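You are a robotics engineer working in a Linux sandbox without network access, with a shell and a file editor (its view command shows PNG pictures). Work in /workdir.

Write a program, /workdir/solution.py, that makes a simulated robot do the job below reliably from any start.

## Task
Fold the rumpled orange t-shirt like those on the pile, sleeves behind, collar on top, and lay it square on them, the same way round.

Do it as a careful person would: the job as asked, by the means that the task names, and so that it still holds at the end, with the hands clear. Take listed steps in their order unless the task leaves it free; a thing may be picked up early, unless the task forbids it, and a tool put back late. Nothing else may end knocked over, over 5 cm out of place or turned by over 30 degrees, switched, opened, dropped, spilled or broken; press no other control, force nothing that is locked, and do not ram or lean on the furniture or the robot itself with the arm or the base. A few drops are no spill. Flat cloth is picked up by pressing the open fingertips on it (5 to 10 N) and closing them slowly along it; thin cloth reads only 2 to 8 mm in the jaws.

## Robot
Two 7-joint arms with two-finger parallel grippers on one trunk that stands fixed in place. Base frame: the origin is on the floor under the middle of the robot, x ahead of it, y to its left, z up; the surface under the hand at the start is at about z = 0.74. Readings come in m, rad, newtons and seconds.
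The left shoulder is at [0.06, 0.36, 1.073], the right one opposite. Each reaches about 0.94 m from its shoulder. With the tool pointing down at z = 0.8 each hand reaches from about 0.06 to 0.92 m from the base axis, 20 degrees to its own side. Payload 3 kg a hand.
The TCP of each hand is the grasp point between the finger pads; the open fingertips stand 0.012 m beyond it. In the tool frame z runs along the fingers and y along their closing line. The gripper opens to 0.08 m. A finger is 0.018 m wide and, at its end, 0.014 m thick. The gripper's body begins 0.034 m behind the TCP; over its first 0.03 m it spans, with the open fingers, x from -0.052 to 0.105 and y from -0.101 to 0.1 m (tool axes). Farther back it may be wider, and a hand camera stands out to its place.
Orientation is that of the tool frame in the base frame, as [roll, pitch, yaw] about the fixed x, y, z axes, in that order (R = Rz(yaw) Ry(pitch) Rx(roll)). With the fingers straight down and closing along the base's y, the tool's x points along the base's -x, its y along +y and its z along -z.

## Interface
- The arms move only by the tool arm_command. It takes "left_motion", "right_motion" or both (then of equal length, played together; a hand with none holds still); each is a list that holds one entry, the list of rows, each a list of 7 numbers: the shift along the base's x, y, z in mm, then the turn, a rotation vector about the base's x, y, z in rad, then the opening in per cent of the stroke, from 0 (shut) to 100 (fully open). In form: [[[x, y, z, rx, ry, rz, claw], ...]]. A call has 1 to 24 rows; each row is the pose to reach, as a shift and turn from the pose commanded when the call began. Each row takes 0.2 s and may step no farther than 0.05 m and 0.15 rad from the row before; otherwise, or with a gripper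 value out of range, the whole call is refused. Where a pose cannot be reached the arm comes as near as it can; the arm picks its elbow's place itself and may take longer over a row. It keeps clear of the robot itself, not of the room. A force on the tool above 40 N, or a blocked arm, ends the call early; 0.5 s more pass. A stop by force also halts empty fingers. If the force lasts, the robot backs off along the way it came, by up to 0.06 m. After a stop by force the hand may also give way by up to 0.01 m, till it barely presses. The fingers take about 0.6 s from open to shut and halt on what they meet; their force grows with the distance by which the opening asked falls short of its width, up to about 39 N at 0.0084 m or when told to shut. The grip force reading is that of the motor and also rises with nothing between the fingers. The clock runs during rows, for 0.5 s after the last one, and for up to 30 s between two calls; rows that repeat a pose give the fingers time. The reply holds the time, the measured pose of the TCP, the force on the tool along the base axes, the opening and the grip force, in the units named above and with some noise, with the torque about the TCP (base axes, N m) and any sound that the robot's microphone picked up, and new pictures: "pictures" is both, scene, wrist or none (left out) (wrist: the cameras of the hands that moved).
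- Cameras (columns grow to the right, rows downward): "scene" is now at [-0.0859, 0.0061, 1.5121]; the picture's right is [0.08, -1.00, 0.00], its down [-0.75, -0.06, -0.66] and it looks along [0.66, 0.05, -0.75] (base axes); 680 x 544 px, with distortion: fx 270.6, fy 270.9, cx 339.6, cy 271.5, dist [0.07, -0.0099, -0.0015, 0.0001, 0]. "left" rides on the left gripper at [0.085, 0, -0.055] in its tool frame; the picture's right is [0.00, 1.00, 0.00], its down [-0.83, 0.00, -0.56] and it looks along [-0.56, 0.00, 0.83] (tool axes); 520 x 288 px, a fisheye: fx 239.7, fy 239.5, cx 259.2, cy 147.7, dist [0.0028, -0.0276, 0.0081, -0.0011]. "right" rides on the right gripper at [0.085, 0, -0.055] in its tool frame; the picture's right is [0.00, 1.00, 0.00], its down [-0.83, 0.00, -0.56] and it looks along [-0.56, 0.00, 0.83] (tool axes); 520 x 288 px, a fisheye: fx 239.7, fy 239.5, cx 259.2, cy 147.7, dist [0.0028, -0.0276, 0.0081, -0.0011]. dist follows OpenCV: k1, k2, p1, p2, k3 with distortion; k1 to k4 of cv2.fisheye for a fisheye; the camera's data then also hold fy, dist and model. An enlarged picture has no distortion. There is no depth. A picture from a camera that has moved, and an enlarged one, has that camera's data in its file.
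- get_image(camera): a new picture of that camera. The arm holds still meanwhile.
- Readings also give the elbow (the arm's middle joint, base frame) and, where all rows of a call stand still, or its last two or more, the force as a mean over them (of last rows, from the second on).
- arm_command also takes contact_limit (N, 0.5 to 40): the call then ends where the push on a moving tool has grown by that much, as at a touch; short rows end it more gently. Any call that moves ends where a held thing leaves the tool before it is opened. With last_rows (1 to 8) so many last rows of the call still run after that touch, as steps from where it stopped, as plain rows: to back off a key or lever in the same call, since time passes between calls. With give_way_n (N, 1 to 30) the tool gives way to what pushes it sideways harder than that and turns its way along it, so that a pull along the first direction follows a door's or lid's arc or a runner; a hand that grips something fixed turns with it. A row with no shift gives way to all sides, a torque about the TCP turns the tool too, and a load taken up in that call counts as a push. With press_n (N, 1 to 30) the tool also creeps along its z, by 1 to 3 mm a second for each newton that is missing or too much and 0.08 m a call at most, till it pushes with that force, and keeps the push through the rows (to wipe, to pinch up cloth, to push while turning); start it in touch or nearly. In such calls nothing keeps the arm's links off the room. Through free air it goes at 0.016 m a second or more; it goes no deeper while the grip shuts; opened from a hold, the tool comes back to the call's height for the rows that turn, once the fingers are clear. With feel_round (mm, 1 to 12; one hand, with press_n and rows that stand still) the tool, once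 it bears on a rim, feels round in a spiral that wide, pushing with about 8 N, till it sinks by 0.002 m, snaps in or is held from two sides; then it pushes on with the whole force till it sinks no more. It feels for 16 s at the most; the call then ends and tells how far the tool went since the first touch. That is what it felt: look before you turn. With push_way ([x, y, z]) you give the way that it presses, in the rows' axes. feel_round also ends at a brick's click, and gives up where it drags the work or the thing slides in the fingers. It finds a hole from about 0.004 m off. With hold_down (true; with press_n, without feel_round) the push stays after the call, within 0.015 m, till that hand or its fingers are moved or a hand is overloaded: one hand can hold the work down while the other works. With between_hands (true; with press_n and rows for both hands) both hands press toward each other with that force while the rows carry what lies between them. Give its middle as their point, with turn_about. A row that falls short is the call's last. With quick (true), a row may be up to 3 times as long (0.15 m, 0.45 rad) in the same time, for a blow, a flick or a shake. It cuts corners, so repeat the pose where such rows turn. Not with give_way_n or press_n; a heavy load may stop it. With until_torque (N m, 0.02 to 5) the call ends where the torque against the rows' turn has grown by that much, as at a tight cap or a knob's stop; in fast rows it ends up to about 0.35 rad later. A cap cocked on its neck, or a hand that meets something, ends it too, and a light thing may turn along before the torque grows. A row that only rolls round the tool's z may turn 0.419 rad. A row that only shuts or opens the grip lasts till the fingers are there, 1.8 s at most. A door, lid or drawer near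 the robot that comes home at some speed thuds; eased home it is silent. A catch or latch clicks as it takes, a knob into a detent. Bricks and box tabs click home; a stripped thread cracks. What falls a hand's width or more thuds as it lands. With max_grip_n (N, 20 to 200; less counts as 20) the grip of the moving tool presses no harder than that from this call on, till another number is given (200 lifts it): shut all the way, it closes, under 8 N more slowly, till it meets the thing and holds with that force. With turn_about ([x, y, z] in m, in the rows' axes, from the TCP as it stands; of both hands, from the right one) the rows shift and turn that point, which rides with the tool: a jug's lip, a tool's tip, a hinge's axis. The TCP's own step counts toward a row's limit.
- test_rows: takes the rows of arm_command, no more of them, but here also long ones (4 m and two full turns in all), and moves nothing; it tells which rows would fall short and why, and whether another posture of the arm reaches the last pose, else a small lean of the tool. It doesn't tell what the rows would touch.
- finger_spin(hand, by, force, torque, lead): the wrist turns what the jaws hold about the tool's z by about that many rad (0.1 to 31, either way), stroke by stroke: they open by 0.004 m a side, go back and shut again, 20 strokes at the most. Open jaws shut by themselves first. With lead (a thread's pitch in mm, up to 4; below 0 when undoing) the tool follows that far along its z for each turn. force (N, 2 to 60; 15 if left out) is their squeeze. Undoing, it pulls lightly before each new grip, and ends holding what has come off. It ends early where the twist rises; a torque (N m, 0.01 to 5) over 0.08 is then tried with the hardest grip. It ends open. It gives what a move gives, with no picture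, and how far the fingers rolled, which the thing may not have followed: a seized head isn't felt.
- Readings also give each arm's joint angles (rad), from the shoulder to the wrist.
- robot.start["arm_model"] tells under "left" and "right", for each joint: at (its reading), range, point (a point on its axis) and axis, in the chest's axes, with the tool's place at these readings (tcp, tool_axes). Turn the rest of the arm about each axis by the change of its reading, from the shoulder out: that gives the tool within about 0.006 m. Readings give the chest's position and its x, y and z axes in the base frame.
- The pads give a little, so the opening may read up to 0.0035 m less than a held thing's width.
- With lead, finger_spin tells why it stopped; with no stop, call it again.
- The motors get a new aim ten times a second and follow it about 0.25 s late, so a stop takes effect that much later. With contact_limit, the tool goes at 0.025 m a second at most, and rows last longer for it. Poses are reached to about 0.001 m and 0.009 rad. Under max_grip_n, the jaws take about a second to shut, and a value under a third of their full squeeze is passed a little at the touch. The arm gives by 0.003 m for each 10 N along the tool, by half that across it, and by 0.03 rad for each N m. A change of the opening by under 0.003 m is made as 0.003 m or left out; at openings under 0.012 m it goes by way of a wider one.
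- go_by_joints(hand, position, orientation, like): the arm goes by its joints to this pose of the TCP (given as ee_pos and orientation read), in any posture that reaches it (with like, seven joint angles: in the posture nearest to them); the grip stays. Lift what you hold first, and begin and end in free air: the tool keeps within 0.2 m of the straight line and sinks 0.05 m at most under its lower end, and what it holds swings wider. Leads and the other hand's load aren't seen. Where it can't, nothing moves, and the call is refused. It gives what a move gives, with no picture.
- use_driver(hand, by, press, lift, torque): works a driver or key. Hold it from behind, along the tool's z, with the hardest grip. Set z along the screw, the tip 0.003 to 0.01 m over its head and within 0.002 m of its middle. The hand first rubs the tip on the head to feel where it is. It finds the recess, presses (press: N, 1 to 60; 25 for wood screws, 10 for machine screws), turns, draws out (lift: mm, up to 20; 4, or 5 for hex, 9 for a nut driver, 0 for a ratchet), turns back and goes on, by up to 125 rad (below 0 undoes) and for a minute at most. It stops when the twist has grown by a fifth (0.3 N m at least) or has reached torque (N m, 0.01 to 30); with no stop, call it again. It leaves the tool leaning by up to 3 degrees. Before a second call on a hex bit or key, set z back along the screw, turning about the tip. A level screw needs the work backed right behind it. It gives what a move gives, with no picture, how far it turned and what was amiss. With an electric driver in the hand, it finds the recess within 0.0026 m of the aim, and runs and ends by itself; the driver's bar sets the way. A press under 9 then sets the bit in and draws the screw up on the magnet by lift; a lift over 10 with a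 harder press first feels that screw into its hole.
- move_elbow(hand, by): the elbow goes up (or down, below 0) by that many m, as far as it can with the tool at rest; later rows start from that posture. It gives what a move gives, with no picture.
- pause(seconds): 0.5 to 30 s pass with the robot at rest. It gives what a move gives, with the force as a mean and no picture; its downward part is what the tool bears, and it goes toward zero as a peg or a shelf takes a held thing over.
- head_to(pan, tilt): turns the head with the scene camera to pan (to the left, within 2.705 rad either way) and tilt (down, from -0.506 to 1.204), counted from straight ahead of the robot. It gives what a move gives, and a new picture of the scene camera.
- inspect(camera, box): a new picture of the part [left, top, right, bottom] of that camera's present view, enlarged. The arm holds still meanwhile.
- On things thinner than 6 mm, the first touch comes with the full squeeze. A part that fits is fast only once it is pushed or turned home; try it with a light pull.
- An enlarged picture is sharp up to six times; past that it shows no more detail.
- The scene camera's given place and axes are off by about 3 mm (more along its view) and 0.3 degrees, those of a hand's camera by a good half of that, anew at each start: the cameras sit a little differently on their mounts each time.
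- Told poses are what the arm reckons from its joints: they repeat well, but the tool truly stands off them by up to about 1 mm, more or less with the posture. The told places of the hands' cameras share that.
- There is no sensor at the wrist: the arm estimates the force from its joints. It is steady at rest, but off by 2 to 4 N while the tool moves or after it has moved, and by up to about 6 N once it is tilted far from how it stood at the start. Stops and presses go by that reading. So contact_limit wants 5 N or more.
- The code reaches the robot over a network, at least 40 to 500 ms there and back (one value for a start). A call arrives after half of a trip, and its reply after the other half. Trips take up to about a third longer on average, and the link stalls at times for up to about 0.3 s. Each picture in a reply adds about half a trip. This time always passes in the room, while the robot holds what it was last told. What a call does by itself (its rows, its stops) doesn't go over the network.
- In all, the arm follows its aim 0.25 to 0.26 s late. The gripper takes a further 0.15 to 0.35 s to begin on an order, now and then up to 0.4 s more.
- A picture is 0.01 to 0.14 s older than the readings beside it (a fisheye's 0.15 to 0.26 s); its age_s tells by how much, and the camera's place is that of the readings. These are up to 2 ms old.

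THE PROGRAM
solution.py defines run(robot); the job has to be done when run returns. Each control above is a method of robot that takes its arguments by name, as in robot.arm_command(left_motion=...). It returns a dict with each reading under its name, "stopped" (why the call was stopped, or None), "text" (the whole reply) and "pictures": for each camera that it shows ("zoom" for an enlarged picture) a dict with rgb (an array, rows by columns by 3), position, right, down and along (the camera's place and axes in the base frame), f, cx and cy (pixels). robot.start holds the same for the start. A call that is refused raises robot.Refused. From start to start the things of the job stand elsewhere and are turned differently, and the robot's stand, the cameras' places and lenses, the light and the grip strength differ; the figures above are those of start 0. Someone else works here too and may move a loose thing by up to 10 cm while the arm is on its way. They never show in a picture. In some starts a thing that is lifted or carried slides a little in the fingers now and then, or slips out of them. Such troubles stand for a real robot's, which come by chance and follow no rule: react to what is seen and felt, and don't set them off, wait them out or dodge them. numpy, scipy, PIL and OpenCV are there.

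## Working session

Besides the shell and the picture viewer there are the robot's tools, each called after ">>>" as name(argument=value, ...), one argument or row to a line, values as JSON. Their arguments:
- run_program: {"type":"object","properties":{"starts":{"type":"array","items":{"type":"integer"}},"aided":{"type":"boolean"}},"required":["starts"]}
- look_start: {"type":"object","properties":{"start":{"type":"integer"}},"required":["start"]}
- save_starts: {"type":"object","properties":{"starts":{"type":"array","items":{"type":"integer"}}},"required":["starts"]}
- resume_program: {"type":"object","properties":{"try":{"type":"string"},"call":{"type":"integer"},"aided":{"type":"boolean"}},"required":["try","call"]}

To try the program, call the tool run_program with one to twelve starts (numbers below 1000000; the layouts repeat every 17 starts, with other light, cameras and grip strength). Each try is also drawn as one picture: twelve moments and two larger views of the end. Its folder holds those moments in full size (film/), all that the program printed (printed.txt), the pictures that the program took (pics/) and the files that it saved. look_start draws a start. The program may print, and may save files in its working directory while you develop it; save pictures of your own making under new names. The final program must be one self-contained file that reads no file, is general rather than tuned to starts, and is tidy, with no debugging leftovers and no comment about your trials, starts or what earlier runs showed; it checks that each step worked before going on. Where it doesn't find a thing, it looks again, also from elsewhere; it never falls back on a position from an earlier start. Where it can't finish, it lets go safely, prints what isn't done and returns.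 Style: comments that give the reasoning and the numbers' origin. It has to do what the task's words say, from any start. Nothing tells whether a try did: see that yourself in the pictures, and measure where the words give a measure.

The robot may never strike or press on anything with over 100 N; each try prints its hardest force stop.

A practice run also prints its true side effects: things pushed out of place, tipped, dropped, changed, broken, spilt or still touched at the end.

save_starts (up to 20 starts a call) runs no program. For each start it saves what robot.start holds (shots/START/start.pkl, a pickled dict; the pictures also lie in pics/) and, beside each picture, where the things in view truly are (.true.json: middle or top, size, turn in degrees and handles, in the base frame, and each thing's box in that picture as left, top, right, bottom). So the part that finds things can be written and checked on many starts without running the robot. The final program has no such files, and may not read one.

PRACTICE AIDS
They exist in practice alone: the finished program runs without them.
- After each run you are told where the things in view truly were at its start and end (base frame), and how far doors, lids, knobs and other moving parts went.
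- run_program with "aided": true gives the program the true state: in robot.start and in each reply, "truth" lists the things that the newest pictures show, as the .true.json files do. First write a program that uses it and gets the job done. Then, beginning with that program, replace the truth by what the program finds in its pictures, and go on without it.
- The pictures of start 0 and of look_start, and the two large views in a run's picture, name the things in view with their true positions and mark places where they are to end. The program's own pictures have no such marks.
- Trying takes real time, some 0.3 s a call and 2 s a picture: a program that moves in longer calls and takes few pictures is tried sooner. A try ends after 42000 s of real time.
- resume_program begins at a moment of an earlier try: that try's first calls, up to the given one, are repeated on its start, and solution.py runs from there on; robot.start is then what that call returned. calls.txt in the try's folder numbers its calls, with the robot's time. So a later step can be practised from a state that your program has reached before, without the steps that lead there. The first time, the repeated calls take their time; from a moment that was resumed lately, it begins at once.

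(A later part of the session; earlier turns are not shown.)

```bash
cd /workdir; ls runs | tail -20; wc -l dev/*.py solution.py
```

```text
030_start42
030_start46
030_start48
030_start49
030_start50
031_start41
032_start1
033_start1
034_start17
034_start20
034_start21
034_start22
034_start26
034_start28
034_start35
034_start36
034_start41
034_start42
034_start46
034_start49
   293 dev/a_head.py
   280 dev/b_eyes.py
    74 dev/base.py
   303 dev/c_hands.py
   225 dev/core.py
   458 dev/d_job.py
    26 dev/e1.py
    20 dev/e2.py
    12 dev/ends.py
    15 dev/endview.py
    44 dev/fake.py
    80 dev/fake2.py
    26 dev/fk.py
    12 dev/last.py
    11 dev/lib.py
    28 dev/log.py
    16 dev/p1.py
    44 dev/p2.py
   104 dev/p3.py
    40 dev/p4.py
    31 dev/p5.py
    19 dev/p6.py
    16 dev/p7.py
    14 dev/pk.py
     9 dev/raw.py
    77 dev/shape.py
    31 dev/sheet.py
    13 dev/show.py
    19 dev/t1.py
    20 dev/t2.py
    29 dev/t3.py
    13 dev/t4.py
    18 dev/t5.py
     1 dev/v.py
    18 dev/view.py
    76 dev/x.py
    52 dev/x1.py
    66 dev/x2.py
    55 dev/x3.py
    80 dev/x4.py
    57 dev/x5.py
    12 dev/x6.py
    54 dev/xbase.py
  1362 solution.py
  4253 total
```

```bash
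cd /workdir; cat dev/d_job.py
```

```text
# ---------------------------------------------------------------- the job

BITE = 0.034         # cloth that a pinch gathers from the edge: the 16 mm inset and half of the opening
HANG = 0.392         # the strip's length under the fingertips: the shirt's at the shoulders, less most of a bite
HALF_HOLD = 0.074    # half of the least distance at which two upright hands clear each other
SPLAY = 0.28         # hands that lean apart by this angle leave room between the arms and keep the strip's sides shut
ROUNDING = 0.006     # a folded shirt's rounded edges lie this much wider and longer than its top is seen


class Job(Worker):
    def __init__(self, robot):
        super().__init__(robot)
        self.attempts = VAR["attempts"]
        self.faults = []
        self.home = None     # where the pile belongs, while it is slid away
        self.rise = None     # the pile's height over the table, as felt
        self.loaded = False  # whether the shirt may lie on the pile

    # ------------------------------------------------------------ unfolding

    def spread_out(self):
        """Gets the shirt flat and face down at the site, collar toward the robot; three or four rounds mostly do."""
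        done, failed = [], []
        for _ in range(VAR["rounds"]):
            shape = self.look()
            flat = shape.flat_frame()
            in_place = flat is not None and self.at_site(flat)
            if in_place and shape.print_centre() is None:
                return shape, flat
            kind, grips, turn = ("rope", None, 0) if in_place else self.choose_hold(shape, done, failed)
            DEV("HOLD", kind, round(turn, 2), "face up" if in_place else "")  #DEV
            try:
                if grips:
                    self.pinch(grips, 0.004 if kind == "hem" else 0.008)
                    self.lay_flat(kind, turn)
                elif in_place:
                    # It lies face up. The wearer's left side must come to the right hand, where a rope's held end goes.
                    kind = self.lay_rope(shape.edge(flat, -1, SLEEVE_V))
                else:
                    # After a failure, another side of the cloth is tried.
                    kind = self.lay_rope(self.true_tip(shape, way(2.0 * (failed.count("rope") // 2))))
                done, failed = done + [kind], []
            except Mishap as mishap:
                DEV("MISHAP", mishap)  #DEV
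                failed.append(kind)
                laid = self.recover()
                if laid:
                    done, failed = done + [laid], []
        raise GiveUp("the shirt could not be spread out")

    def at_site(self, frame):
        return abs(wrap(frame.angle - self.site.angle - math.pi)) < 0.3 and dist(frame.place([0, LENGTH]), self.site.origin) < 0.07

    def choose_hold(self, shape, done, failed):
        """The best two-handed hold that the outline offers, its grips and the turn that squares it; else a rope."""
        across = normal(way(self.site.angle))
        ends = [shape.tip(across), shape.tip(-across)]
        holds = [("hem", shape.hem_corners() if done[-3:] != ["hem"] * 3 else None)]
        if done[-1:] == ["rope"]:
            holds.append(("ends", ends))
        elif done[-1:] == ["ends"] or done[-2:] == ["ends", "sleeves"]:
            # The ends were a sleeve and the opposite hem corner. The other sleeve hung lowest and now lies
            # farthest out; of the two ends, its fellow is the one farther from it.
            far = shape.tip(way(self.site.angle))
            holds.append(("sleeves", [far, max(ends, key=lambda end: dist(end.xy, far.xy))]))
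        for kind, spots in holds:
            if spots is None or failed.count(kind) > 1:
                continue
            line = unit(spots[0].xy - spots[1].xy)
            turn = wrap(heading(across) - heading(line if line[1] > 0 else -line))
            # With one hand behind the other, the arms would meet.
            grips = self.grip_pair(spots, turn=turn) if abs(line[1]) > 0.3 else None
            if grips:
                return kind, grips, turn
        return "rope", None, 0

    def true_tip(self, shape, toward):
        """The cloth's tip on one side. The scene camera casts high folds over it, so a hand's camera looks too."""
        plan = shape.plan
        xy = shape.tip(toward).xy - toward * 0.05
        hand = next((h for h in HANDS if self.viewpoints(h, xy, self.top)), None)
        if hand is None:
            return shape.tip(toward)
        cam = self.look_down(hand, xy, self.top)[0]
        KEEP("tip", cam=cam, lo=xy - 0.2, hi=xy + 0.2)  #DEV
        top_view = Plan(cam, plan.z, plan.low, plan.xy[-1, -1] + plan.cell / 2)
        unseen = ~top_view.seen | (np.linalg.norm(plan.xy - xy, axis=-1) > 0.14)
        return (plan.shapes(shape.mask & (top_view.orange | unseen)) or [shape])[0].tip(toward)

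    def lay_rope(self, spot, rise=0.0):
        """Hangs the shirt from one point and lays it out in a line, which puts the point farthest from it at the other end."""
        options = [(grip.cost + (1.5 if hand == "right" else 0), hand, grip)
                   for hand in HANDS for grip in self.grips(hand, spot, rise=rise)[:1]]
        if not options:
            raise Mishap("the cloth's tip is out of reach")
        _, hand, grip = min(options, key=lambda o: o[0])
        DEV("ROPE", hand, spot.xy.round(3), spot.inward.round(2))  #DEV
        self.park([h for h in HANDS if h != hand])
        self.pinch({hand: grip}, 0.02 if rise else 0.01)
        return self.trail(hand, rise)

    def trail(self, hand, rise=0.0):
        """Lays what one hand holds across the site, the held end to the right; tells what that makes of it.

        The shirt hangs about 0.5 m long. The right hand stays clear of the left arm, so it only makes a heap.
        """
        arms, site = self.arms, self.site
        now = arms.pose[hand].pos
        # Cloth on the pile is lifted nearly free first, so as not to drag the top shirt along.
        self.carry({hand: arms.aim(hand, at(now, max(now[2], self.top + (0.45 if rise else 0.15))))})
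        end = next((u for u in np.arange(-0.23, 0.2, 0.02) if self.pile.beyond(site.place([u, 0.15])) > (0.14 if rise else 0.08)), 0.2)
        starts = np.arange(0.28 if hand == "left" else 0.0, 0, -0.02)
        start = next((u for u in starts if in_reach(hand, self.above(site.place([u, 0.15]), 0.53))), 0.0)
        path = [(start, 0.53), (start - 0.06, 0.42), (end + 0.06, 0.05), (end, 0.02)]
        self.carry(*({hand: arms.aim(hand, self.above(site.place([u, 0.15]), height))} for u, height in path))
        self.let_go([hand])
        return "rope" if hand == "left" else "heap"

    def lay_flat(self, kind, turn):
        """Hangs the shirt between both hands and draws it out on the site, so that friction smooths it."""
        arms, site = self.arms, self.site
        yaw = {h: arms.pose[h].yaw + turn for h in HANDS}
        width = dist(arms.pose["left"].pos, arms.pose["right"].pos)

        def line(v, height, lean=(0.0, 0.0)):
            return {h: arms.aim(h, self.above(site.place([SIDE[h] * width / 2, v]), height), yaw[h], lean=lean) for h in HANDS}

        def out_to(v, height):
            lines = [line(v - back, height) for back in np.arange(0, 0.15, 0.01)]
            return next((poses for poses in lines if all(in_reach(h, poses[h].pos) for h in HANDS)), lines[-1])

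        self.carry({h: arms.aim(h, arms.pose[h].pos + UP * 0.12) for h in HANDS})
        # Each path starts with the lower end just free and slants down, dragging it some 5 cm.
        if kind == "hem":
            back = -way(site.angle)
            path = [line(0.15, 0.46), line(-0.06, 0.44, back * 0.5), line(0.35, 0.06), line(LENGTH - 0.024, 0.012)]
        else:
            self.carry(line(0.25, 0.42))
            width = 0.56
            arms.try_move({**line(0.25, 0.42), "step": 0.01}, contact_limit=6)
            self.check_held(HANDS)
            width = dist(arms.pose["left"].pos, arms.pose["right"].pos) - 0.012
            path = [line(0.25, 0.42), out_to(0.47, 0.38), line(0.14, 0.05), line(0.09, 0.012)]
        self.carry(*path)
        self.let_go(HANDS)

    def recover(self):
        """Parks the hands after a miss, slip or stop. Cloth that still hangs is laid down first; tells as what."""
        arms = self.arms
        hanging = [h for h in HANDS if arms.holds(h) and arms.pose[h].pos[2] > self.top + 0.1][:1]
        try:
            self.let_go([h for h in HANDS if h not in hanging])
            return self.trail(hanging[0], self.rise if self.home else 0.0) if hanging else None
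        except Mishap:
            self.free_hands()
            return None

    def free_hands(self):
        """Opens and parks one hand at a time, so that neither is in the other's way."""
        for hand in 2 * sorted(HANDS, key=lambda h: -self.arms.pose[h].pos[2]):
            try:
                self.let_go([hand])
            except Mishap:
                self.arms.raise_elbow(hand)

    # ------------------------------------------------------------ folding

    def fold_in(self, hand, spot, frame, lying, line, arch, sweep=0.0):
        """Carries the side's edge from a spot to the mirror image of where it lay flat; the side follows it."""
        arms = self.arms
        grips = self.grips(hand, spot, askew=0.9)
        self.pinch(grips and {hand: grips[0]})
        u, v = frame.own(lying.xy)
        start, end = arms.pose[hand].pos[:2], frame.place([math.copysign(1, u) * (2 * line - (abs(u) - BITE)), v])
        arc = [self.above(start + (end - start) * (1 - math.cos(t)) / 2, 0.003 + 0.003 * t + arch * dist(start, end) * math.sin(t))
               for t in np.linspace(0, math.pi, 8)[1:]]
        self.carry(*({hand: arms.aim(hand, pos)} for pos in arc))
        self.let_go([hand], sweep=unit(end - start) * sweep, rise=0.004 if sweep else 0.02)
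        return self.look()

    def fold_sides(self, flat, frame):
        """Folds both sides onto the back, each first at the hem and then by its sleeve; returns the strip's outline."""
        shape = flat
        for hand in HANDS:
            side = -SIDE[hand]
            edge = shape.edge(frame, side, VAR["hem_v"])
            shape = self.fold_in(hand, edge, frame, edge, VAR["hem_line"], 0.5)
            # That has drawn the sleeve some 2 cm toward the hem.
            shape = self.fold_in(hand, shape.edge(frame, side, SLEEVE_V - VAR["drawn"]), frame, flat.edge(frame, side, SLEEVE_V), VAR["line"], 0.33, VAR["flap_sweep"])
        widths = np.array([[abs(frame.own(shape.edge(frame, side, v).xy)[0]) for v in np.linspace(0.03, 0.38, 8)] for side in (-1, 1)])
        DEV("strip", (widths * 1000).round().astype(int).tolist())  #DEV
        self.require(np.ptp(widths, axis=1).max() < 0.032 and abs(widths.sum(0).max() - self.pile.size[0]) < 0.035,
                     "the sides aren't folded straight")
        return shape

    def bar(self, frame, u, v, height, half=HALF_HOLD, splay=None, back=0.0, tilt=(0.0, 0.0)):
        """Both hands' poses side by side, the jaws closing along v; tilt sets the left one ahead and higher."""
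        poses = {}
        splay = VAR["splay"] if splay is None else splay
        for hand in HANDS:
            side = SIDE[hand]
            yaw = frame.angle - side * math.pi / 2
            pos = self.above(frame.place([u + side * half, v + side * tilt[0] / 2]), height + side * tilt[1] / 2)
            poses[hand] = self.arms.aim(hand, pos, yaw, lean=way(yaw) * splay - way(frame.angle) * back)
        return poses

    def lift_strip(self, strip, frame):
        """Hangs the strip from its shoulders; returns the frame under the hands and half of their distance."""
        # The folding may have bent the strip, so the axis is taken anew from its collar half.
        middles = [(strip.edge(frame, 1, v).xy + strip.edge(frame, -1, v).xy) / 2 for v in (0.37, 0.35, 0.33, 0.2, 0.16, 0.12)]
        axis = Frame(np.mean(middles[:3], 0), heading(np.mean(middles[3:], 0) - np.mean(middles[:3], 0)))
        uv = axis.own(strip.rim)
        # Close to the shoulders' corners, the pinches take in the folded sides too, which would else swing open.
        half = max(HALF_HOLD, np.ptp(uv[uv[:, 1] < 0, 0]) / 2 - VAR["inset"])
        lean = VAR["pin_lean"]
        if lean:
            for half in VAR["pin"] + np.arange(0, 0.02, 0.004):
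                high = self.bar(axis, 0, -0.05, 0.13, half, lean)
                if self.arms.try_move(high) and max(dist(high[h].pos, self.arms.pose[h].pos) for h in HANDS) < 0.004:
                    break
        v = np.mean([uv[abs(uv[:, 0] - u) < 0.005, 1].min() for u in (half, -half)]) + VAR["deep"]
        poses = self.bar(axis, 0, v + 0.016, tilt_rise(lean), half, lean)
        self.pinch({h: Grip(p._replace(claw=45), way(axis.angle), 0) for h, p in poses.items()}, 0.007)
        DEV("lift", round(half, 3), round(v, 3), round(np.ptp(uv[uv[:, 1] < 0, 0]), 3), round(wrap(axis.angle - frame.angle - math.pi), 3), [self.arms.gap(h) for h in HANDS])  #DEV
        under = Frame(axis.place([0, v + 0.26]), axis.angle)
        # Going toward the hem peels the strip off the table. Drawn apart, the shoulders take the sag out of the front.
        taut = half + VAR["spread"] / 2
        self.carry(self.bar(under, 0, -0.2, 0.1, half, lean), self.bar(under, 0, -0.11, 0.27, half, 0.3 * lean + 0.7 * VAR["splay"]),
                   self.bar(under, 0, 0, self.rise + HANG + 0.025, taut))
        for hand in HANDS:
            self.arms.raise_elbow(hand)
        return under, taut

    def hem_offset(self, under):
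        """How far to the left the hanging strip's lower end is, once it has stopped swinging."""
        self.arms.move({**self.arms.pose, "rows": 4})
        shape = self.look()
        # The outline is cast back from the table onto the upright plane through the hands.
        eye = shape.plan.cam["position"]
        near, rim = under.own(eye[:2]), under.own(shape.rim)
        share = near[1] / (near[1] - rim[:, 1])
        u, z = near[0] + share * (rim[:, 0] - near[0]), eye[2] + share * (shape.plan.z - eye[2])
        low = u[z < z.min() + 0.08]
        DEV("lower end", round((low.min() + low.max()) / 2, 3), "width", round(np.ptp(low), 3), "z", round(z.min() - self.top, 3))  #DEV
        self.check_held(HANDS)
        self.require(np.ptp(low) < self.pile.size[0] + 0.04, "a side of the strip has swung open")
        return (low.min() + low.max()) / 2

    def fold_onto_pile(self, strip, frame):
        """Draws the hem half out on the pile and lays the collar half over it."""
        under, half = self.lift_strip(strip, frame)
        hanging = self.rise + HANG + 0.025
        # Unequal bites hang the strip askew. Raising a hand moves the hem about 1.5 times as far to its side.
        tilt = np.clip(-self.hem_offset(under) / 2, -0.012, 0.012)
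        self.carry(self.bar(under, 0, 0, hanging, half, tilt=(0, tilt)))
        aside = -self.hem_offset(under)
        SNAP(self, under)  #DEV
        pile = self.pile.frame
        self.loaded = True
        above = self.bar(pile, aside, 0.085, hanging, half, tilt=(0, tilt))
        self.carry(above, {**above, "rows": 3})
        REL(self, "hang")  #DEV
        # This path drags the hem a little, which smooths that half and leaves it 0.187 m beyond the third point.
        path = ((0.075, HANG, 0.0), (VAR["hem"] - 0.14, 0.33, 0.2), (VAR["hem"] - 0.187, 0.3, 0.25), (VAR["hem"] - 0.2, 0.22, 0.25))
        self.carry(*({**self.bar(pile, aside * height / HANG, v, self.rise + height, half, back=back, tilt=(0, tilt)), "step": 0.03}
                     for v, height, back in path))
        REL(self, "drawn")  #DEV
        # The collar half swings over on an arc about the fold.
        radius = 0.171
        self.carry(*(self.bar(pile, 0, VAR["land"] - radius * (1 - math.sin(t)), self.rise + 0.022 + 0.15 * math.cos(t),
                              half - VAR["narrow"] / 2 * (0.1 < t < 1.5), back=0.25 + (VAR["back"] - 0.25) * math.sin(t),
                              tilt=(tilt * math.sin(t), tilt * math.cos(t))) for t in np.linspace(0, math.pi / 2, 5)))
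        REL(self, "landed")  #DEV
        # The sweep unrolls what the jaws had gathered.
        self.let_go(HANDS, sweep=way(pile.angle) * 0.03, rise=VAR["rise"])
        REL(self, "end")  #DEV

    def check_on_pile(self):
        """The outline tells what overhangs the pile, and the print whether the shirt lies back from an edge."""
        pile = self.pile
        c = pile.frame.origin; KEEP("endraw", cam=self.eyes.enlarged(0.79, c - 0.16, c + 0.16).cam)  #DEV
        laid = self.measure_folded(pile.frame.origin, pile.top + 0.02)
        uv = pile.frame.own(laid.shape.rim)
        off = pile.frame.own(laid.print_at) - pile.frame.own(pile.print_at)
        DEV("laid", "low", uv.min(0).round(3), "high", uv.max(0).round(3), "off", off.round(3), "top", round(laid.top - pile.top, 3))  #DEV
        self.require(laid.top > pile.top + 0.008 and pile.beyond(laid.shape.rim).max() < 0.025 and abs(off).max() < 0.02,
                     "the shirt doesn't lie square on the pile")

    # ------------------------------------------------------------ the pile

    def fence(self, frame, side, bend, gap=0.0, height=0.0):
        """The right hand's pose with its open fingers along the foot of the pile, to push it toward that side of u.

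        Both fingers bear alike when they stand off the middle by the path's bend times the square
        of the pile's friction radius, 8 cm. The lean keeps the gripper's body over the shirts.
        """
        lean = 0.15 if side > 0 else 0.45
        xy = frame.place([-side * (self.pile.size[0] / 2 + ROUNDING + TIP + gap), side * 0.08**2 * bend])
        return Pose(self.above(xy, 0.003 + height + tilt_rise(lean)), frame.angle + math.pi / 2, side * normal(way(frame.angle)) * lean, 100)

    def loading_place(self, strip, lying):
        """Where both hands can work over the pile: where it is, or the nearest place that it can be slid to."""
        home = self.pile.frame

        def cost(length, bend):
            frame = home.slid(length, length * bend)
            pile = self.pile.moved(frame)
            far = stretch("left", frame.place([HALF_HOLD, 0.085]))
            # Up to 0.76 m the left hand reaches with its splay alone; beyond that it has to lean more and more.
            total = 0.25 * length + 0.03 * abs(length * bend) + 0.02 * (length > 0) + over(far - 0.76) + 5 * over(far - 0.82)
            total += 0.3 * over(abs(frame.angle - 0.15) - 0.43)
            total += 5 * over(VAR["near"] - stretch("right", frame.place([-HALF_HOLD, -0.12])))
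            total += 5 * over(0.03 - self.table.room(pile.corners()).min())
            if VAR["pin_lean"]:
                total += 5 * over(0.015 - pile.beyond(lying.place([(0.17, v) for v in (0.31, 0.36, 0.41, 0.46, 0.51)])).min())
            for share in np.linspace(0, 1, 4) if length else []:
                passing = self.pile.moved(home.slid(share * length, share * length * bend))
                total += 5 * over(0.04 - passing.beyond(strip.rim).min())
                for side in (1, -1):
                    pose = self.fence(passing.frame, side, bend)
                    total += 5 * over(0.33 - stretch("right", pose.pos)) + (not reaches("right", pose.pos, pose.lean))
            return total

        options = [(0.0, 0.0)] + [(length, bend) for length in np.arange(0.06, 0.41, 0.02) for bend in np.arange(-4.5, 4.6, 0.5)]
        length, bend = min(options, key=lambda o: cost(*o))
        DEV("loading", round(length, 2), bend, round(cost(length, bend), 3), "far", stretch("left", home.slid(length, length * bend).place([HALF_HOLD, 0.085])).round(3))  #DEV
        return home.slid(length, length * bend)

    def slide_pile(self, goal):
        """Pushes the pile to a frame, always square to its side, since a slanting push slips."""
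        start = self.pile.frame
        length = dist(start.origin, goal.origin)
        if length < 0.02:
            return
        side = np.sign(start.own(goal.origin)[0])
        bend = wrap(goal.angle - start.angle) / length
        curve = interpolate.CubicHermiteSpline([0, 1], [start.origin, goal.origin],
                                               [side * normal(way(f.angle)) * length for f in (start, goal)])
        frames = [Frame(curve(s), heading(-side * normal(curve(s, 1)))) for s in np.linspace(0, 1, 9)]

        def pose(frame, *offsets):
            return {"right": self.fence(frame, side, bend, *offsets)}

        self.arms.move(pose(start, 0.025, 0.15), pose(start, 0.025, 0.03), {**pose(start, 0.025), "rows": 2})
        self.arms.move({**pose(start), "step": 0.012}, *({**pose(f), "step": 0.02} for f in frames[1:]),
                       pose(goal), pose(goal, 0.025), pose(goal, 0.025, 0.12))
        self.pile = self.pile.moved(goal)

    def measure_pile(self):
        self.pile = self.measure_folded(self.pile.frame.origin, self.pile.top)

    def fetch_pile(self, strip, frame):
        """The left hand seldom reaches the pile where it stands, so the pile comes nearer for the last fold."""
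        self.measure_pile()
        self.home = self.pile.frame
        self.slide_pile(self.loading_place(strip, frame))
        if self.pile.frame is not self.home:
            self.measure_pile()
        self.rise = self.feel("right", self.pile.frame.origin, self.pile.top) - self.top

    def return_pile(self):
        if self.home is not None:
            self.slide_pile(self.home)
            self.home = None
        self.park()

    def take_off_pile(self):
        """Lifts a badly laid shirt off the pile: by what hangs down to the table, else by its collar."""
        pile = self.pile
        wide = self.overview()
        fallen = [shape for shape in wide.shapes(self.beside_pile(wide)) if shape.area > 0.015]
        if fallen:
            self.lay_rope(fallen[0].tip(unit(fallen[0].centre - pile.frame.origin)), 0.001)
        else:
            self.lay_rope(Spot(pile.frame.place([0, 0.07]), -way(pile.frame.angle), False), self.rise)
        self.loaded = False
        self.measure_pile()

    # ------------------------------------------------------------ the whole job

    def require(self, good, fault):
        """A fault starts the job anew; in the last attempt it is only noted."""
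        if not good:
            DEV("FAULT", fault)  #DEV
            if self.attempts > 0:
                raise Mishap(fault)
            self.faults.append(fault)

    def attempt(self):
        if self.loaded:
            self.take_off_pile()
        self.return_pile()
        shape, frame = self.spread_out()
        DEV("FLAT", self.arms.reading["t"])  #DEV
        strip = self.fold_sides(shape, frame)
        self.fetch_pile(strip, frame)
        self.fold_onto_pile(strip, frame)
        self.check_on_pile()

    def do(self):
        self.survey()
        while True:
            self.attempts -= 1
            try:
                return self.attempt()
            except Mishap as mishap:
                DEV("RESTART", mishap)  #DEV
                self.recover()
                if self.attempts == 0:
                    raise


VAR = {}


def REL(job, name):  #DEV
    if not _TRUTH[0] or not _PILE[0]: return  #DEV
    t = _TRUTH[0]; xy, yaw, _ = _PILE[0][0]; f = Frame(np.array(xy), math.radians(yaw + 90))  #DEV
    DEV("REL", name, [(*f.own(np.array(q[:2])).round(3).tolist(), round(q[2] - 0.782, 3)) for q in t["own_corners"] + [t["neck"]]], "top", t["top_z"], _PILE[0])  #DEV


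def SNAP(job, under):  #DEV
    if VAR.get("wrist"):  #DEV
        for h in HANDS: KEEP("wraw", cam=job.eyes.take(h))  #DEV
    uv = project(job.eyes.scene, [at(under.place([d, 0]), z) for d in (-0.17, 0.17) for z in (0.77, 1.24)])  #DEV
    KEEP("raw", cam=job.arms.robot.inspect(camera="scene", box=[int(v) for v in np.r_[np.maximum(uv.min(0), 0), uv.max(0)]])["pictures"]["zoom"])  #DEV


def VARY(k):  #DEV
    A = dict(pin=0.062, pin_lean=0.28, deep=0.005, splay=0.28, spread=0.010, land=0.068)  #DEV
    B = dict(A, splay=0.5, spread=0.016)  #DEV
    C = dict(spread=0.02, narrow=0.02)  #DEV
    D = dict(spread=0.024, splay=0.42)  #DEV
    order = [0, 1, 2, 3, 4, 5, 7, 8, 9, 11, 12, 15]; i = order.index(k)  #DEV
    return dict((A, B, C, D)[i % 4], back=(0.45, 0.25, 0.45)[i // 4], rounds=5)  #DEV


VAR.update(rounds=24, flap_sweep=0.0, attempts=1, hem_v=0.045, hem_line=0.089, line=0.093, drawn=0.022, inset=0.022, spread=0.018, splay=0.28, pin_lean=0, pin=0, deep=0, narrow=0, back=0.25, hem=0.087, land=0.07, rise=0.02, near=0.29, wrist=1)  #DEV


def run(robot):
    k = layout(robot)  #DEV
    VAR.update(VARY(k))  #DEV
    DEV('VAR', k, VARY(k))  #DEV
    job = Job(robot)
    try:
        job.do()
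    except (Mishap, GiveUp) as reason:
        print("Not done:", reason)
        DEV("NOT DONE", reason)  #DEV
        job.free_hands()
    try:
        job.return_pile()
    except Mishap as reason:
        print("Not done: the pile isn't back in its place:", reason)
        job.free_hands()
    for fault in job.faults:
        print("Not done neatly:", fault)
```

```bash
cd /workdir; cat dev/a_head.py dev/log.py
```

```text
"""Folds a rumpled t-shirt like those on the pile and lays it square on them.

1. Survey the table and the pile.
2. Unfold: hang the shirt from one tip, then from two, until its hem or its shoulders lie free.
   Held by those, it is laid flat, face down, with the collar toward the robot.
3. Fold both sides in by their sleeves, then the collar half over the hem half. The print and
   the collar are now on top, and the collar points away from the robot.
4. Draw the packet onto the pile by its side edge.

Every step is judged from a new picture. After a bad one the work goes back to step 2.
"""
import math
from typing import NamedTuple

import cv2
import numpy as np
from scipy import interpolate, ndimage, optimize
from scipy.spatial.transform import Rotation

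HANDS = ("left", "right")
SIDE = {"left": 1, "right": -1}
UP = np.array([0.0, 0.0, 1.0])
TOLD_TOP = 0.74      # the table's height as told; it is felt before any cloth is touched
TIP = 0.012          # the fingertips stand this far beyond the TCP
HALF_FINGER = 0.009
CRAMPED = 0.35       # nearer than this to its shoulder, a hand meets its own arm's foot
# Corners of the gripper's body and camera in tool axes, from the told sizes.
BODY = np.array([(x, y, z) for x in (-0.055, 0.12) for y in (-0.102, 0.102) for z in (-0.034, -0.11)])


class Mishap(Exception):
    """A step didn't work, but the job can go on from what is seen next."""


class GiveUp(Exception):
    """The job can't be finished."""


def unit(v):
    v = np.asarray(v, float)
    return v / max(np.linalg.norm(v), 1e-9)


def heading(v):
    return math.atan2(v[1], v[0])


def way(angle):
    return np.array([np.cos(angle), np.sin(angle)])


def normal(v):
    return np.array([-v[1], v[0]])


def wrap(angle):
    return (angle + math.pi) % (2 * math.pi) - math.pi


def dist(a, b):
    return float(np.linalg.norm(np.subtract(a, b)))


def at(xy, z):
    return np.array([xy[0], xy[1], z], float)


def over(excess):
    return np.maximum(excess, 0)


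class Frame(NamedTuple):
    """Axes on the table: v runs along the angle, u to the left of it."""
    origin: np.ndarray
    angle: float

    def place(self, uv):
        uv = np.asarray(uv, float)
        return self.origin + uv[..., :1] * normal(way(self.angle)) + uv[..., 1:] * way(self.angle)

    def own(self, xy):
        rel = np.asarray(xy) - self.origin
        return np.stack([rel @ normal(way(self.angle)), rel @ way(self.angle)], -1)

    def slid(self, length, turn):
        """The frame after it has gone along its own u on a circular arc."""
        chord = length * np.sinc(turn / 2 / math.pi)
        return Frame(self.origin + normal(way(self.angle + turn / 2)) * chord, self.angle + turn)


# ---------------------------------------------------------------- arms

class Pose(NamedTuple):
    """A hand's pose. At yaw 0 the jaws close along y and the camera is on the robot's side.

    lean is a level vector: the way the fingers tip from straight down, as long as the angle.
    """
    pos: np.ndarray
    yaw: float
    lean: np.ndarray
    claw: float

    def rotation(self):
        tip = Rotation.from_rotvec([self.lean[1], -self.lean[0], 0.0])
        return tip * Rotation.from_euler("z", self.yaw) * Rotation.from_euler("y", math.pi)

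    def toward(self, other, share):
        return Pose(*(a + (b - a) * share for a, b in zip(self, other)))

    def shifted(self, by):
        return self._replace(pos=self.pos + by)

    def body(self):
        return self.pos + self.rotation().apply(BODY)


def shoulder(hand):
    return np.array([0.06, 0.36 * SIDE[hand], 1.073])


def stretch(hand, xy):
    """The level distance from a hand's shoulder."""
    return np.linalg.norm(np.asarray(xy)[..., :2] - shoulder(hand)[:2], axis=-1)


def outward(hand, pos):
    return unit(np.asarray(pos)[:2] - shoulder(hand)[:2])


def reaches(hand, pos, lean):
    """Whether the wrist stays within the arm's length (link sizes from the arm model)."""
    size = np.linalg.norm(lean)
    axis = at(unit(lean) * math.sin(size), -math.cos(size))
    arm = pos - 0.207 * axis - shoulder(hand)
    along = arm @ axis
    return math.hypot(along, np.linalg.norm(arm - along * axis) - 0.088) <= 0.69


def lean_to_reach(hand, pos, toward, most, lean=(0.0, 0.0)):
    """The lean with the least added along `toward` that brings pos within reach, or None."""
    for size in np.arange(0, most + 1e-6, 0.025):
        if reaches(hand, pos, lean + toward * size):
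            return lean + toward * size
    return None


def in_reach(hand, pos):
    return lean_to_reach(hand, pos, outward(hand, pos), 1.3) is not None


def tilt_rise(lean):
    """How much higher the TCP must be for fingertips that lean about their closing line."""
    return TIP * (math.cos(lean) - 1) + HALF_FINGER * math.sin(lean)


def wrist_room(hand, pos, yaw):
    """How far the last joint is from the ends of its range (from the arm model)."""
    joint = SIDE[hand] * (yaw - heading(outward(hand, pos)))
    return min(joint + 3.648, 2.077 - joint)


def apart(one, other):
    """Whether two hands keep 15 mm between their bodies, seen from above."""
    a, b = one.body()[:, :2], other.body()[:, :2]
    ways = [way(yaw + k * math.pi / 2) for yaw in (one.yaw, other.yaw) for k in range(4)]
    return any((a @ w).min() - (b @ w).max() > 0.015 for w in ways)


class Arms:
    """Turns poses in the base frame into the rows of arm_command."""

    def __init__(self, robot):
        self.robot = robot
        self.reading = robot.start
        self.pose = {}
        for hand in HANDS:
            shut = self.reading[hand + "_grip_force"] > 3
            self.note(hand, 0.0 if shut else min(100.0, self.gap(hand) / 0.0008))

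    def note(self, hand, claw):
        """Takes the hand's pose from the last reading."""
        pos = np.array(self.reading[hand + "_ee_pos"], float)
        turn = Rotation.from_euler("xyz", self.reading[hand + "_orientation"])
        axis = turn.apply(UP)
        lean = unit(axis[:2]) * math.acos(min(1.0, -axis[2]))
        upright = Rotation.from_rotvec([-lean[1], lean[0], 0.0]) * turn
        yaw = heading(-upright.apply([1.0, 0, 0]))
        # The last joint tells which whole turn the yaw is on.
        about = heading(outward(hand, pos)) + SIDE[hand] * self.reading[hand + "_joint angles"][6]
        self.pose[hand] = Pose(pos, about + wrap(yaw - about), lean, claw)

    def gap(self, hand):
        return self.reading[hand + "_finger_gap"]

    def force(self, hand):
        """How hard the hand presses down."""
        return self.reading[hand + "_wrist_force"][2]

    def holds(self, hand):
        """Thin cloth reads 2 mm or more in shut jaws; empty ones read under 1 mm."""
        return self.pose[hand].claw == 0 and self.gap(hand) > 0.0012

    def aim(self, hand, pos, yaw=None, claw=None, lean=(0.0, 0.0)):
        """A pose at pos, leaning as asked and then outward just enough to reach it."""
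        now = self.pose[hand]
        pos = np.asarray(pos, float)
        lean = lean_to_reach(hand, pos, outward(hand, pos), 1.3, lean)
        if lean is None:
            lean = outward(hand, pos) * 1.1
        return Pose(pos, now.yaw if yaw is None else yaw, lean, now.claw if claw is None else claw)

    def send(self, rows, **options):
        motion = {}
        for hand in rows[0]:
            base = self.pose[hand]
            back = base.rotation().inv()
            motion[hand + "_motion"] = [[[*map(float, (row[hand].pos - base.pos) * 1000),
                                          *map(float, (row[hand].rotation() * back).as_rotvec()),
                                          float(np.clip(row[hand].claw, 0, 100))] for row in rows]]
        self.reading = self.robot.arm_command(pictures="none", **motion, **options)
        done = not self.reading["stopped"]
        for hand, goal in rows[-1].items():
            self.note(hand, goal.claw)
            done &= dist(self.pose[hand].pos, goal.pos) < (0.05 if "press_n" in options else 0.015)
        LOG(self, rows, options, done)  #DEV
        return done

    def try_move(self, *stages, **options):
        """Goes straight from stage to stage; tells whether the hands got there.

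        A stage gives poses by hand, and may ask for at least so many "rows" or a shorter "step".
        Rows stay a little under the limits of 0.05 m and 0.15 rad.
        """
        hands = [h for h in HANDS if any(h in stage for stage in stages)]
        now = {h: self.pose[h] for h in hands}
        rows = []
        for stage in stages:
            goal = {h: stage.get(h, now[h]) for h in hands}
            count = stage.get("rows", 1)
            for h in hands:
                count = max(count, math.ceil(dist(goal[h].pos, now[h].pos) / stage.get("step", 0.047)),
                            math.ceil(self.turn(now[h], goal[h]) / 0.14))
            rows += [{h: now[h].toward(goal[h], k / count) for h in hands} for k in range(1, count + 1)]
            now = goal
        while rows:
            # A rotation vector can't tell a turn of more than half a circle.
            count = 1
            while count < min(24, len(rows)) and all(self.turn(self.pose[h], rows[count][h]) < 2.9 for h in hands):
                count += 1
            if not self.send(rows[:count], **options):
                return False
            rows = rows[count:]
        return True

    @staticmethod
    def turn(one, other):
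        return abs(one.yaw - other.yaw) + dist(one.lean, other.lean)

    def move(self, *stages, **options):
        if not self.try_move(*stages, **options):
            raise Mishap(self.reading["stopped"] or "a hand fell short of its place")

    def twisted(self, hand):
        """Whether the elbow has swung aside, from where the arm soon runs into a joint's end."""
        return max(abs(self.reading[hand + "_joint angles"][k]) for k in (2, 4)) > 0.7

    def raise_elbow(self, hand):
        """Brings a twisted arm upright with its hand at rest."""
        if self.twisted(hand):
            DEV("   elbow", hand, self.reading[hand + "_joint angles"])  #DEV
            try:
                self.reading = self.robot.move_elbow(hand=hand, by=0.3)
            except self.robot.Refused as refusal:
                DEV("   refused", refusal)  #DEV
                return
            self.note(hand, self.pose[hand].claw)
            DEV("   elbow now", self.reading[hand + "_joint angles"], self.reading["stopped"], self.reading["text"][:200])  #DEV

    def untwist(self, hand):
        """Brings an arm with an empty hand in free air back to the upright posture."""
        self.raise_elbow(hand)
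        if self.twisted(hand):
            pose = self.pose[hand]
            try:
                self.reading = self.robot.go_by_joints(
                    hand=hand, position=pose.pos.tolist(), orientation=pose.rotation().as_euler("xyz").tolist(),
                    like=[0, 0, 0, 2.0, 0, 1.13, -0.5])
            except self.robot.Refused:
                return
            self.note(hand, pose.claw)
            DEV("   untwist", hand, self.reading[hand + "_joint angles"])  #DEV


import time, pickle, sys
_OUT=open('full.txt','w')
def DEV(*a): print(*a,file=_OUT,flush=True)
_T0=time.time(); _N=[0]; _TRUTH=[None]
_PILE=[None]
def _truth(rep):
    p=[(t["centre"][:2],t["yaw"],t["tilt"]) for t in sorted(rep.get("truth",[]) or [],key=lambda t:-t["centre"][2]) if 'yaw' in t and 'folded' in t['name']]
    if p: _PILE[0]=p
    for t in rep.get('truth',[]) or []:
        if 'own_corners' in t: _TRUTH[0]=t; return t
def LOG(arms, rows, options, done):
    r=arms.reading; t=_truth(r)
    s=f"[{time.time()-_T0:.0f}s t={r['t']}] {len(rows)} rows {options or ''} {'' if done else 'NOT DONE'}"
    for h in rows[0]:
        s+=f" | {h[0]} {r[h+'_ee_pos']} err={dist(r[h+'_ee_pos'],rows[-1][h].pos)*1000:.0f} yaw={rows[-1][h].yaw:.2f} lean={np.linalg.norm(rows[-1][h].lean):.2f} F={r[h+'_wrist_force']} gap={r[h+'_finger_gap']} g={r[h+'_grip_force']} q={[round(v,1) for v in r[h+'_joint angles']]}"
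    DEV(s)
    if not done or r['stopped']: DEV('   !!', r['stopped'], '|', ' / '.join(l for l in r['text'].split('\n') if not l.startswith(('left_','right_','chest','head','t:','left joints','right joints')))[:400])
    if t: DEV('      T', t['own_corners'], t['neck'], t['lies_open'], t['top_z'])
def KEEP(name, **what):
    _N[0]+=1
    what['truth']=_TRUTH[0]; what['pile']=_PILE[0]
    pickle.dump(what, open(f'k{_N[0]:02d}_{name}.pkl','wb'))
    DEV('   keep', _N[0], name, _PILE[0])
PILES={0:(.529,-.428,32),1:(.411,-.374,33),2:(.582,-.482,-30),3:(.452,-.391,-14),4:(.706,-.412,16),5:(.585,-.509,-23),6:(.465,-.196,-9),7:(.615,-.278,-33),8:(.568,-.41,-5),9:(.461,-.435,-9),10:(.588,-.36,-23),11:(.639,-.433,6),12:(.525,-.298,-3),13:(.496,-.285,12),14:(.458,-.356,-25),15:(.497,-.406,-19),16:(.411,-.428,-31)}
NEAR={0:.285,1:.19,2:.28,3:.235,4:.44,5:.24,6:.24,7:.285,8:.24,9:.29,10:.29,11:.39,12:.29,13:.24,14:.24,15:.24,16:.19}
def layout(robot):
    _truth(robot.start)
    return min(PILES,key=lambda k:dist(PILES[k][:2],_PILE[0][0][0])) if _PILE[0] else -1
```

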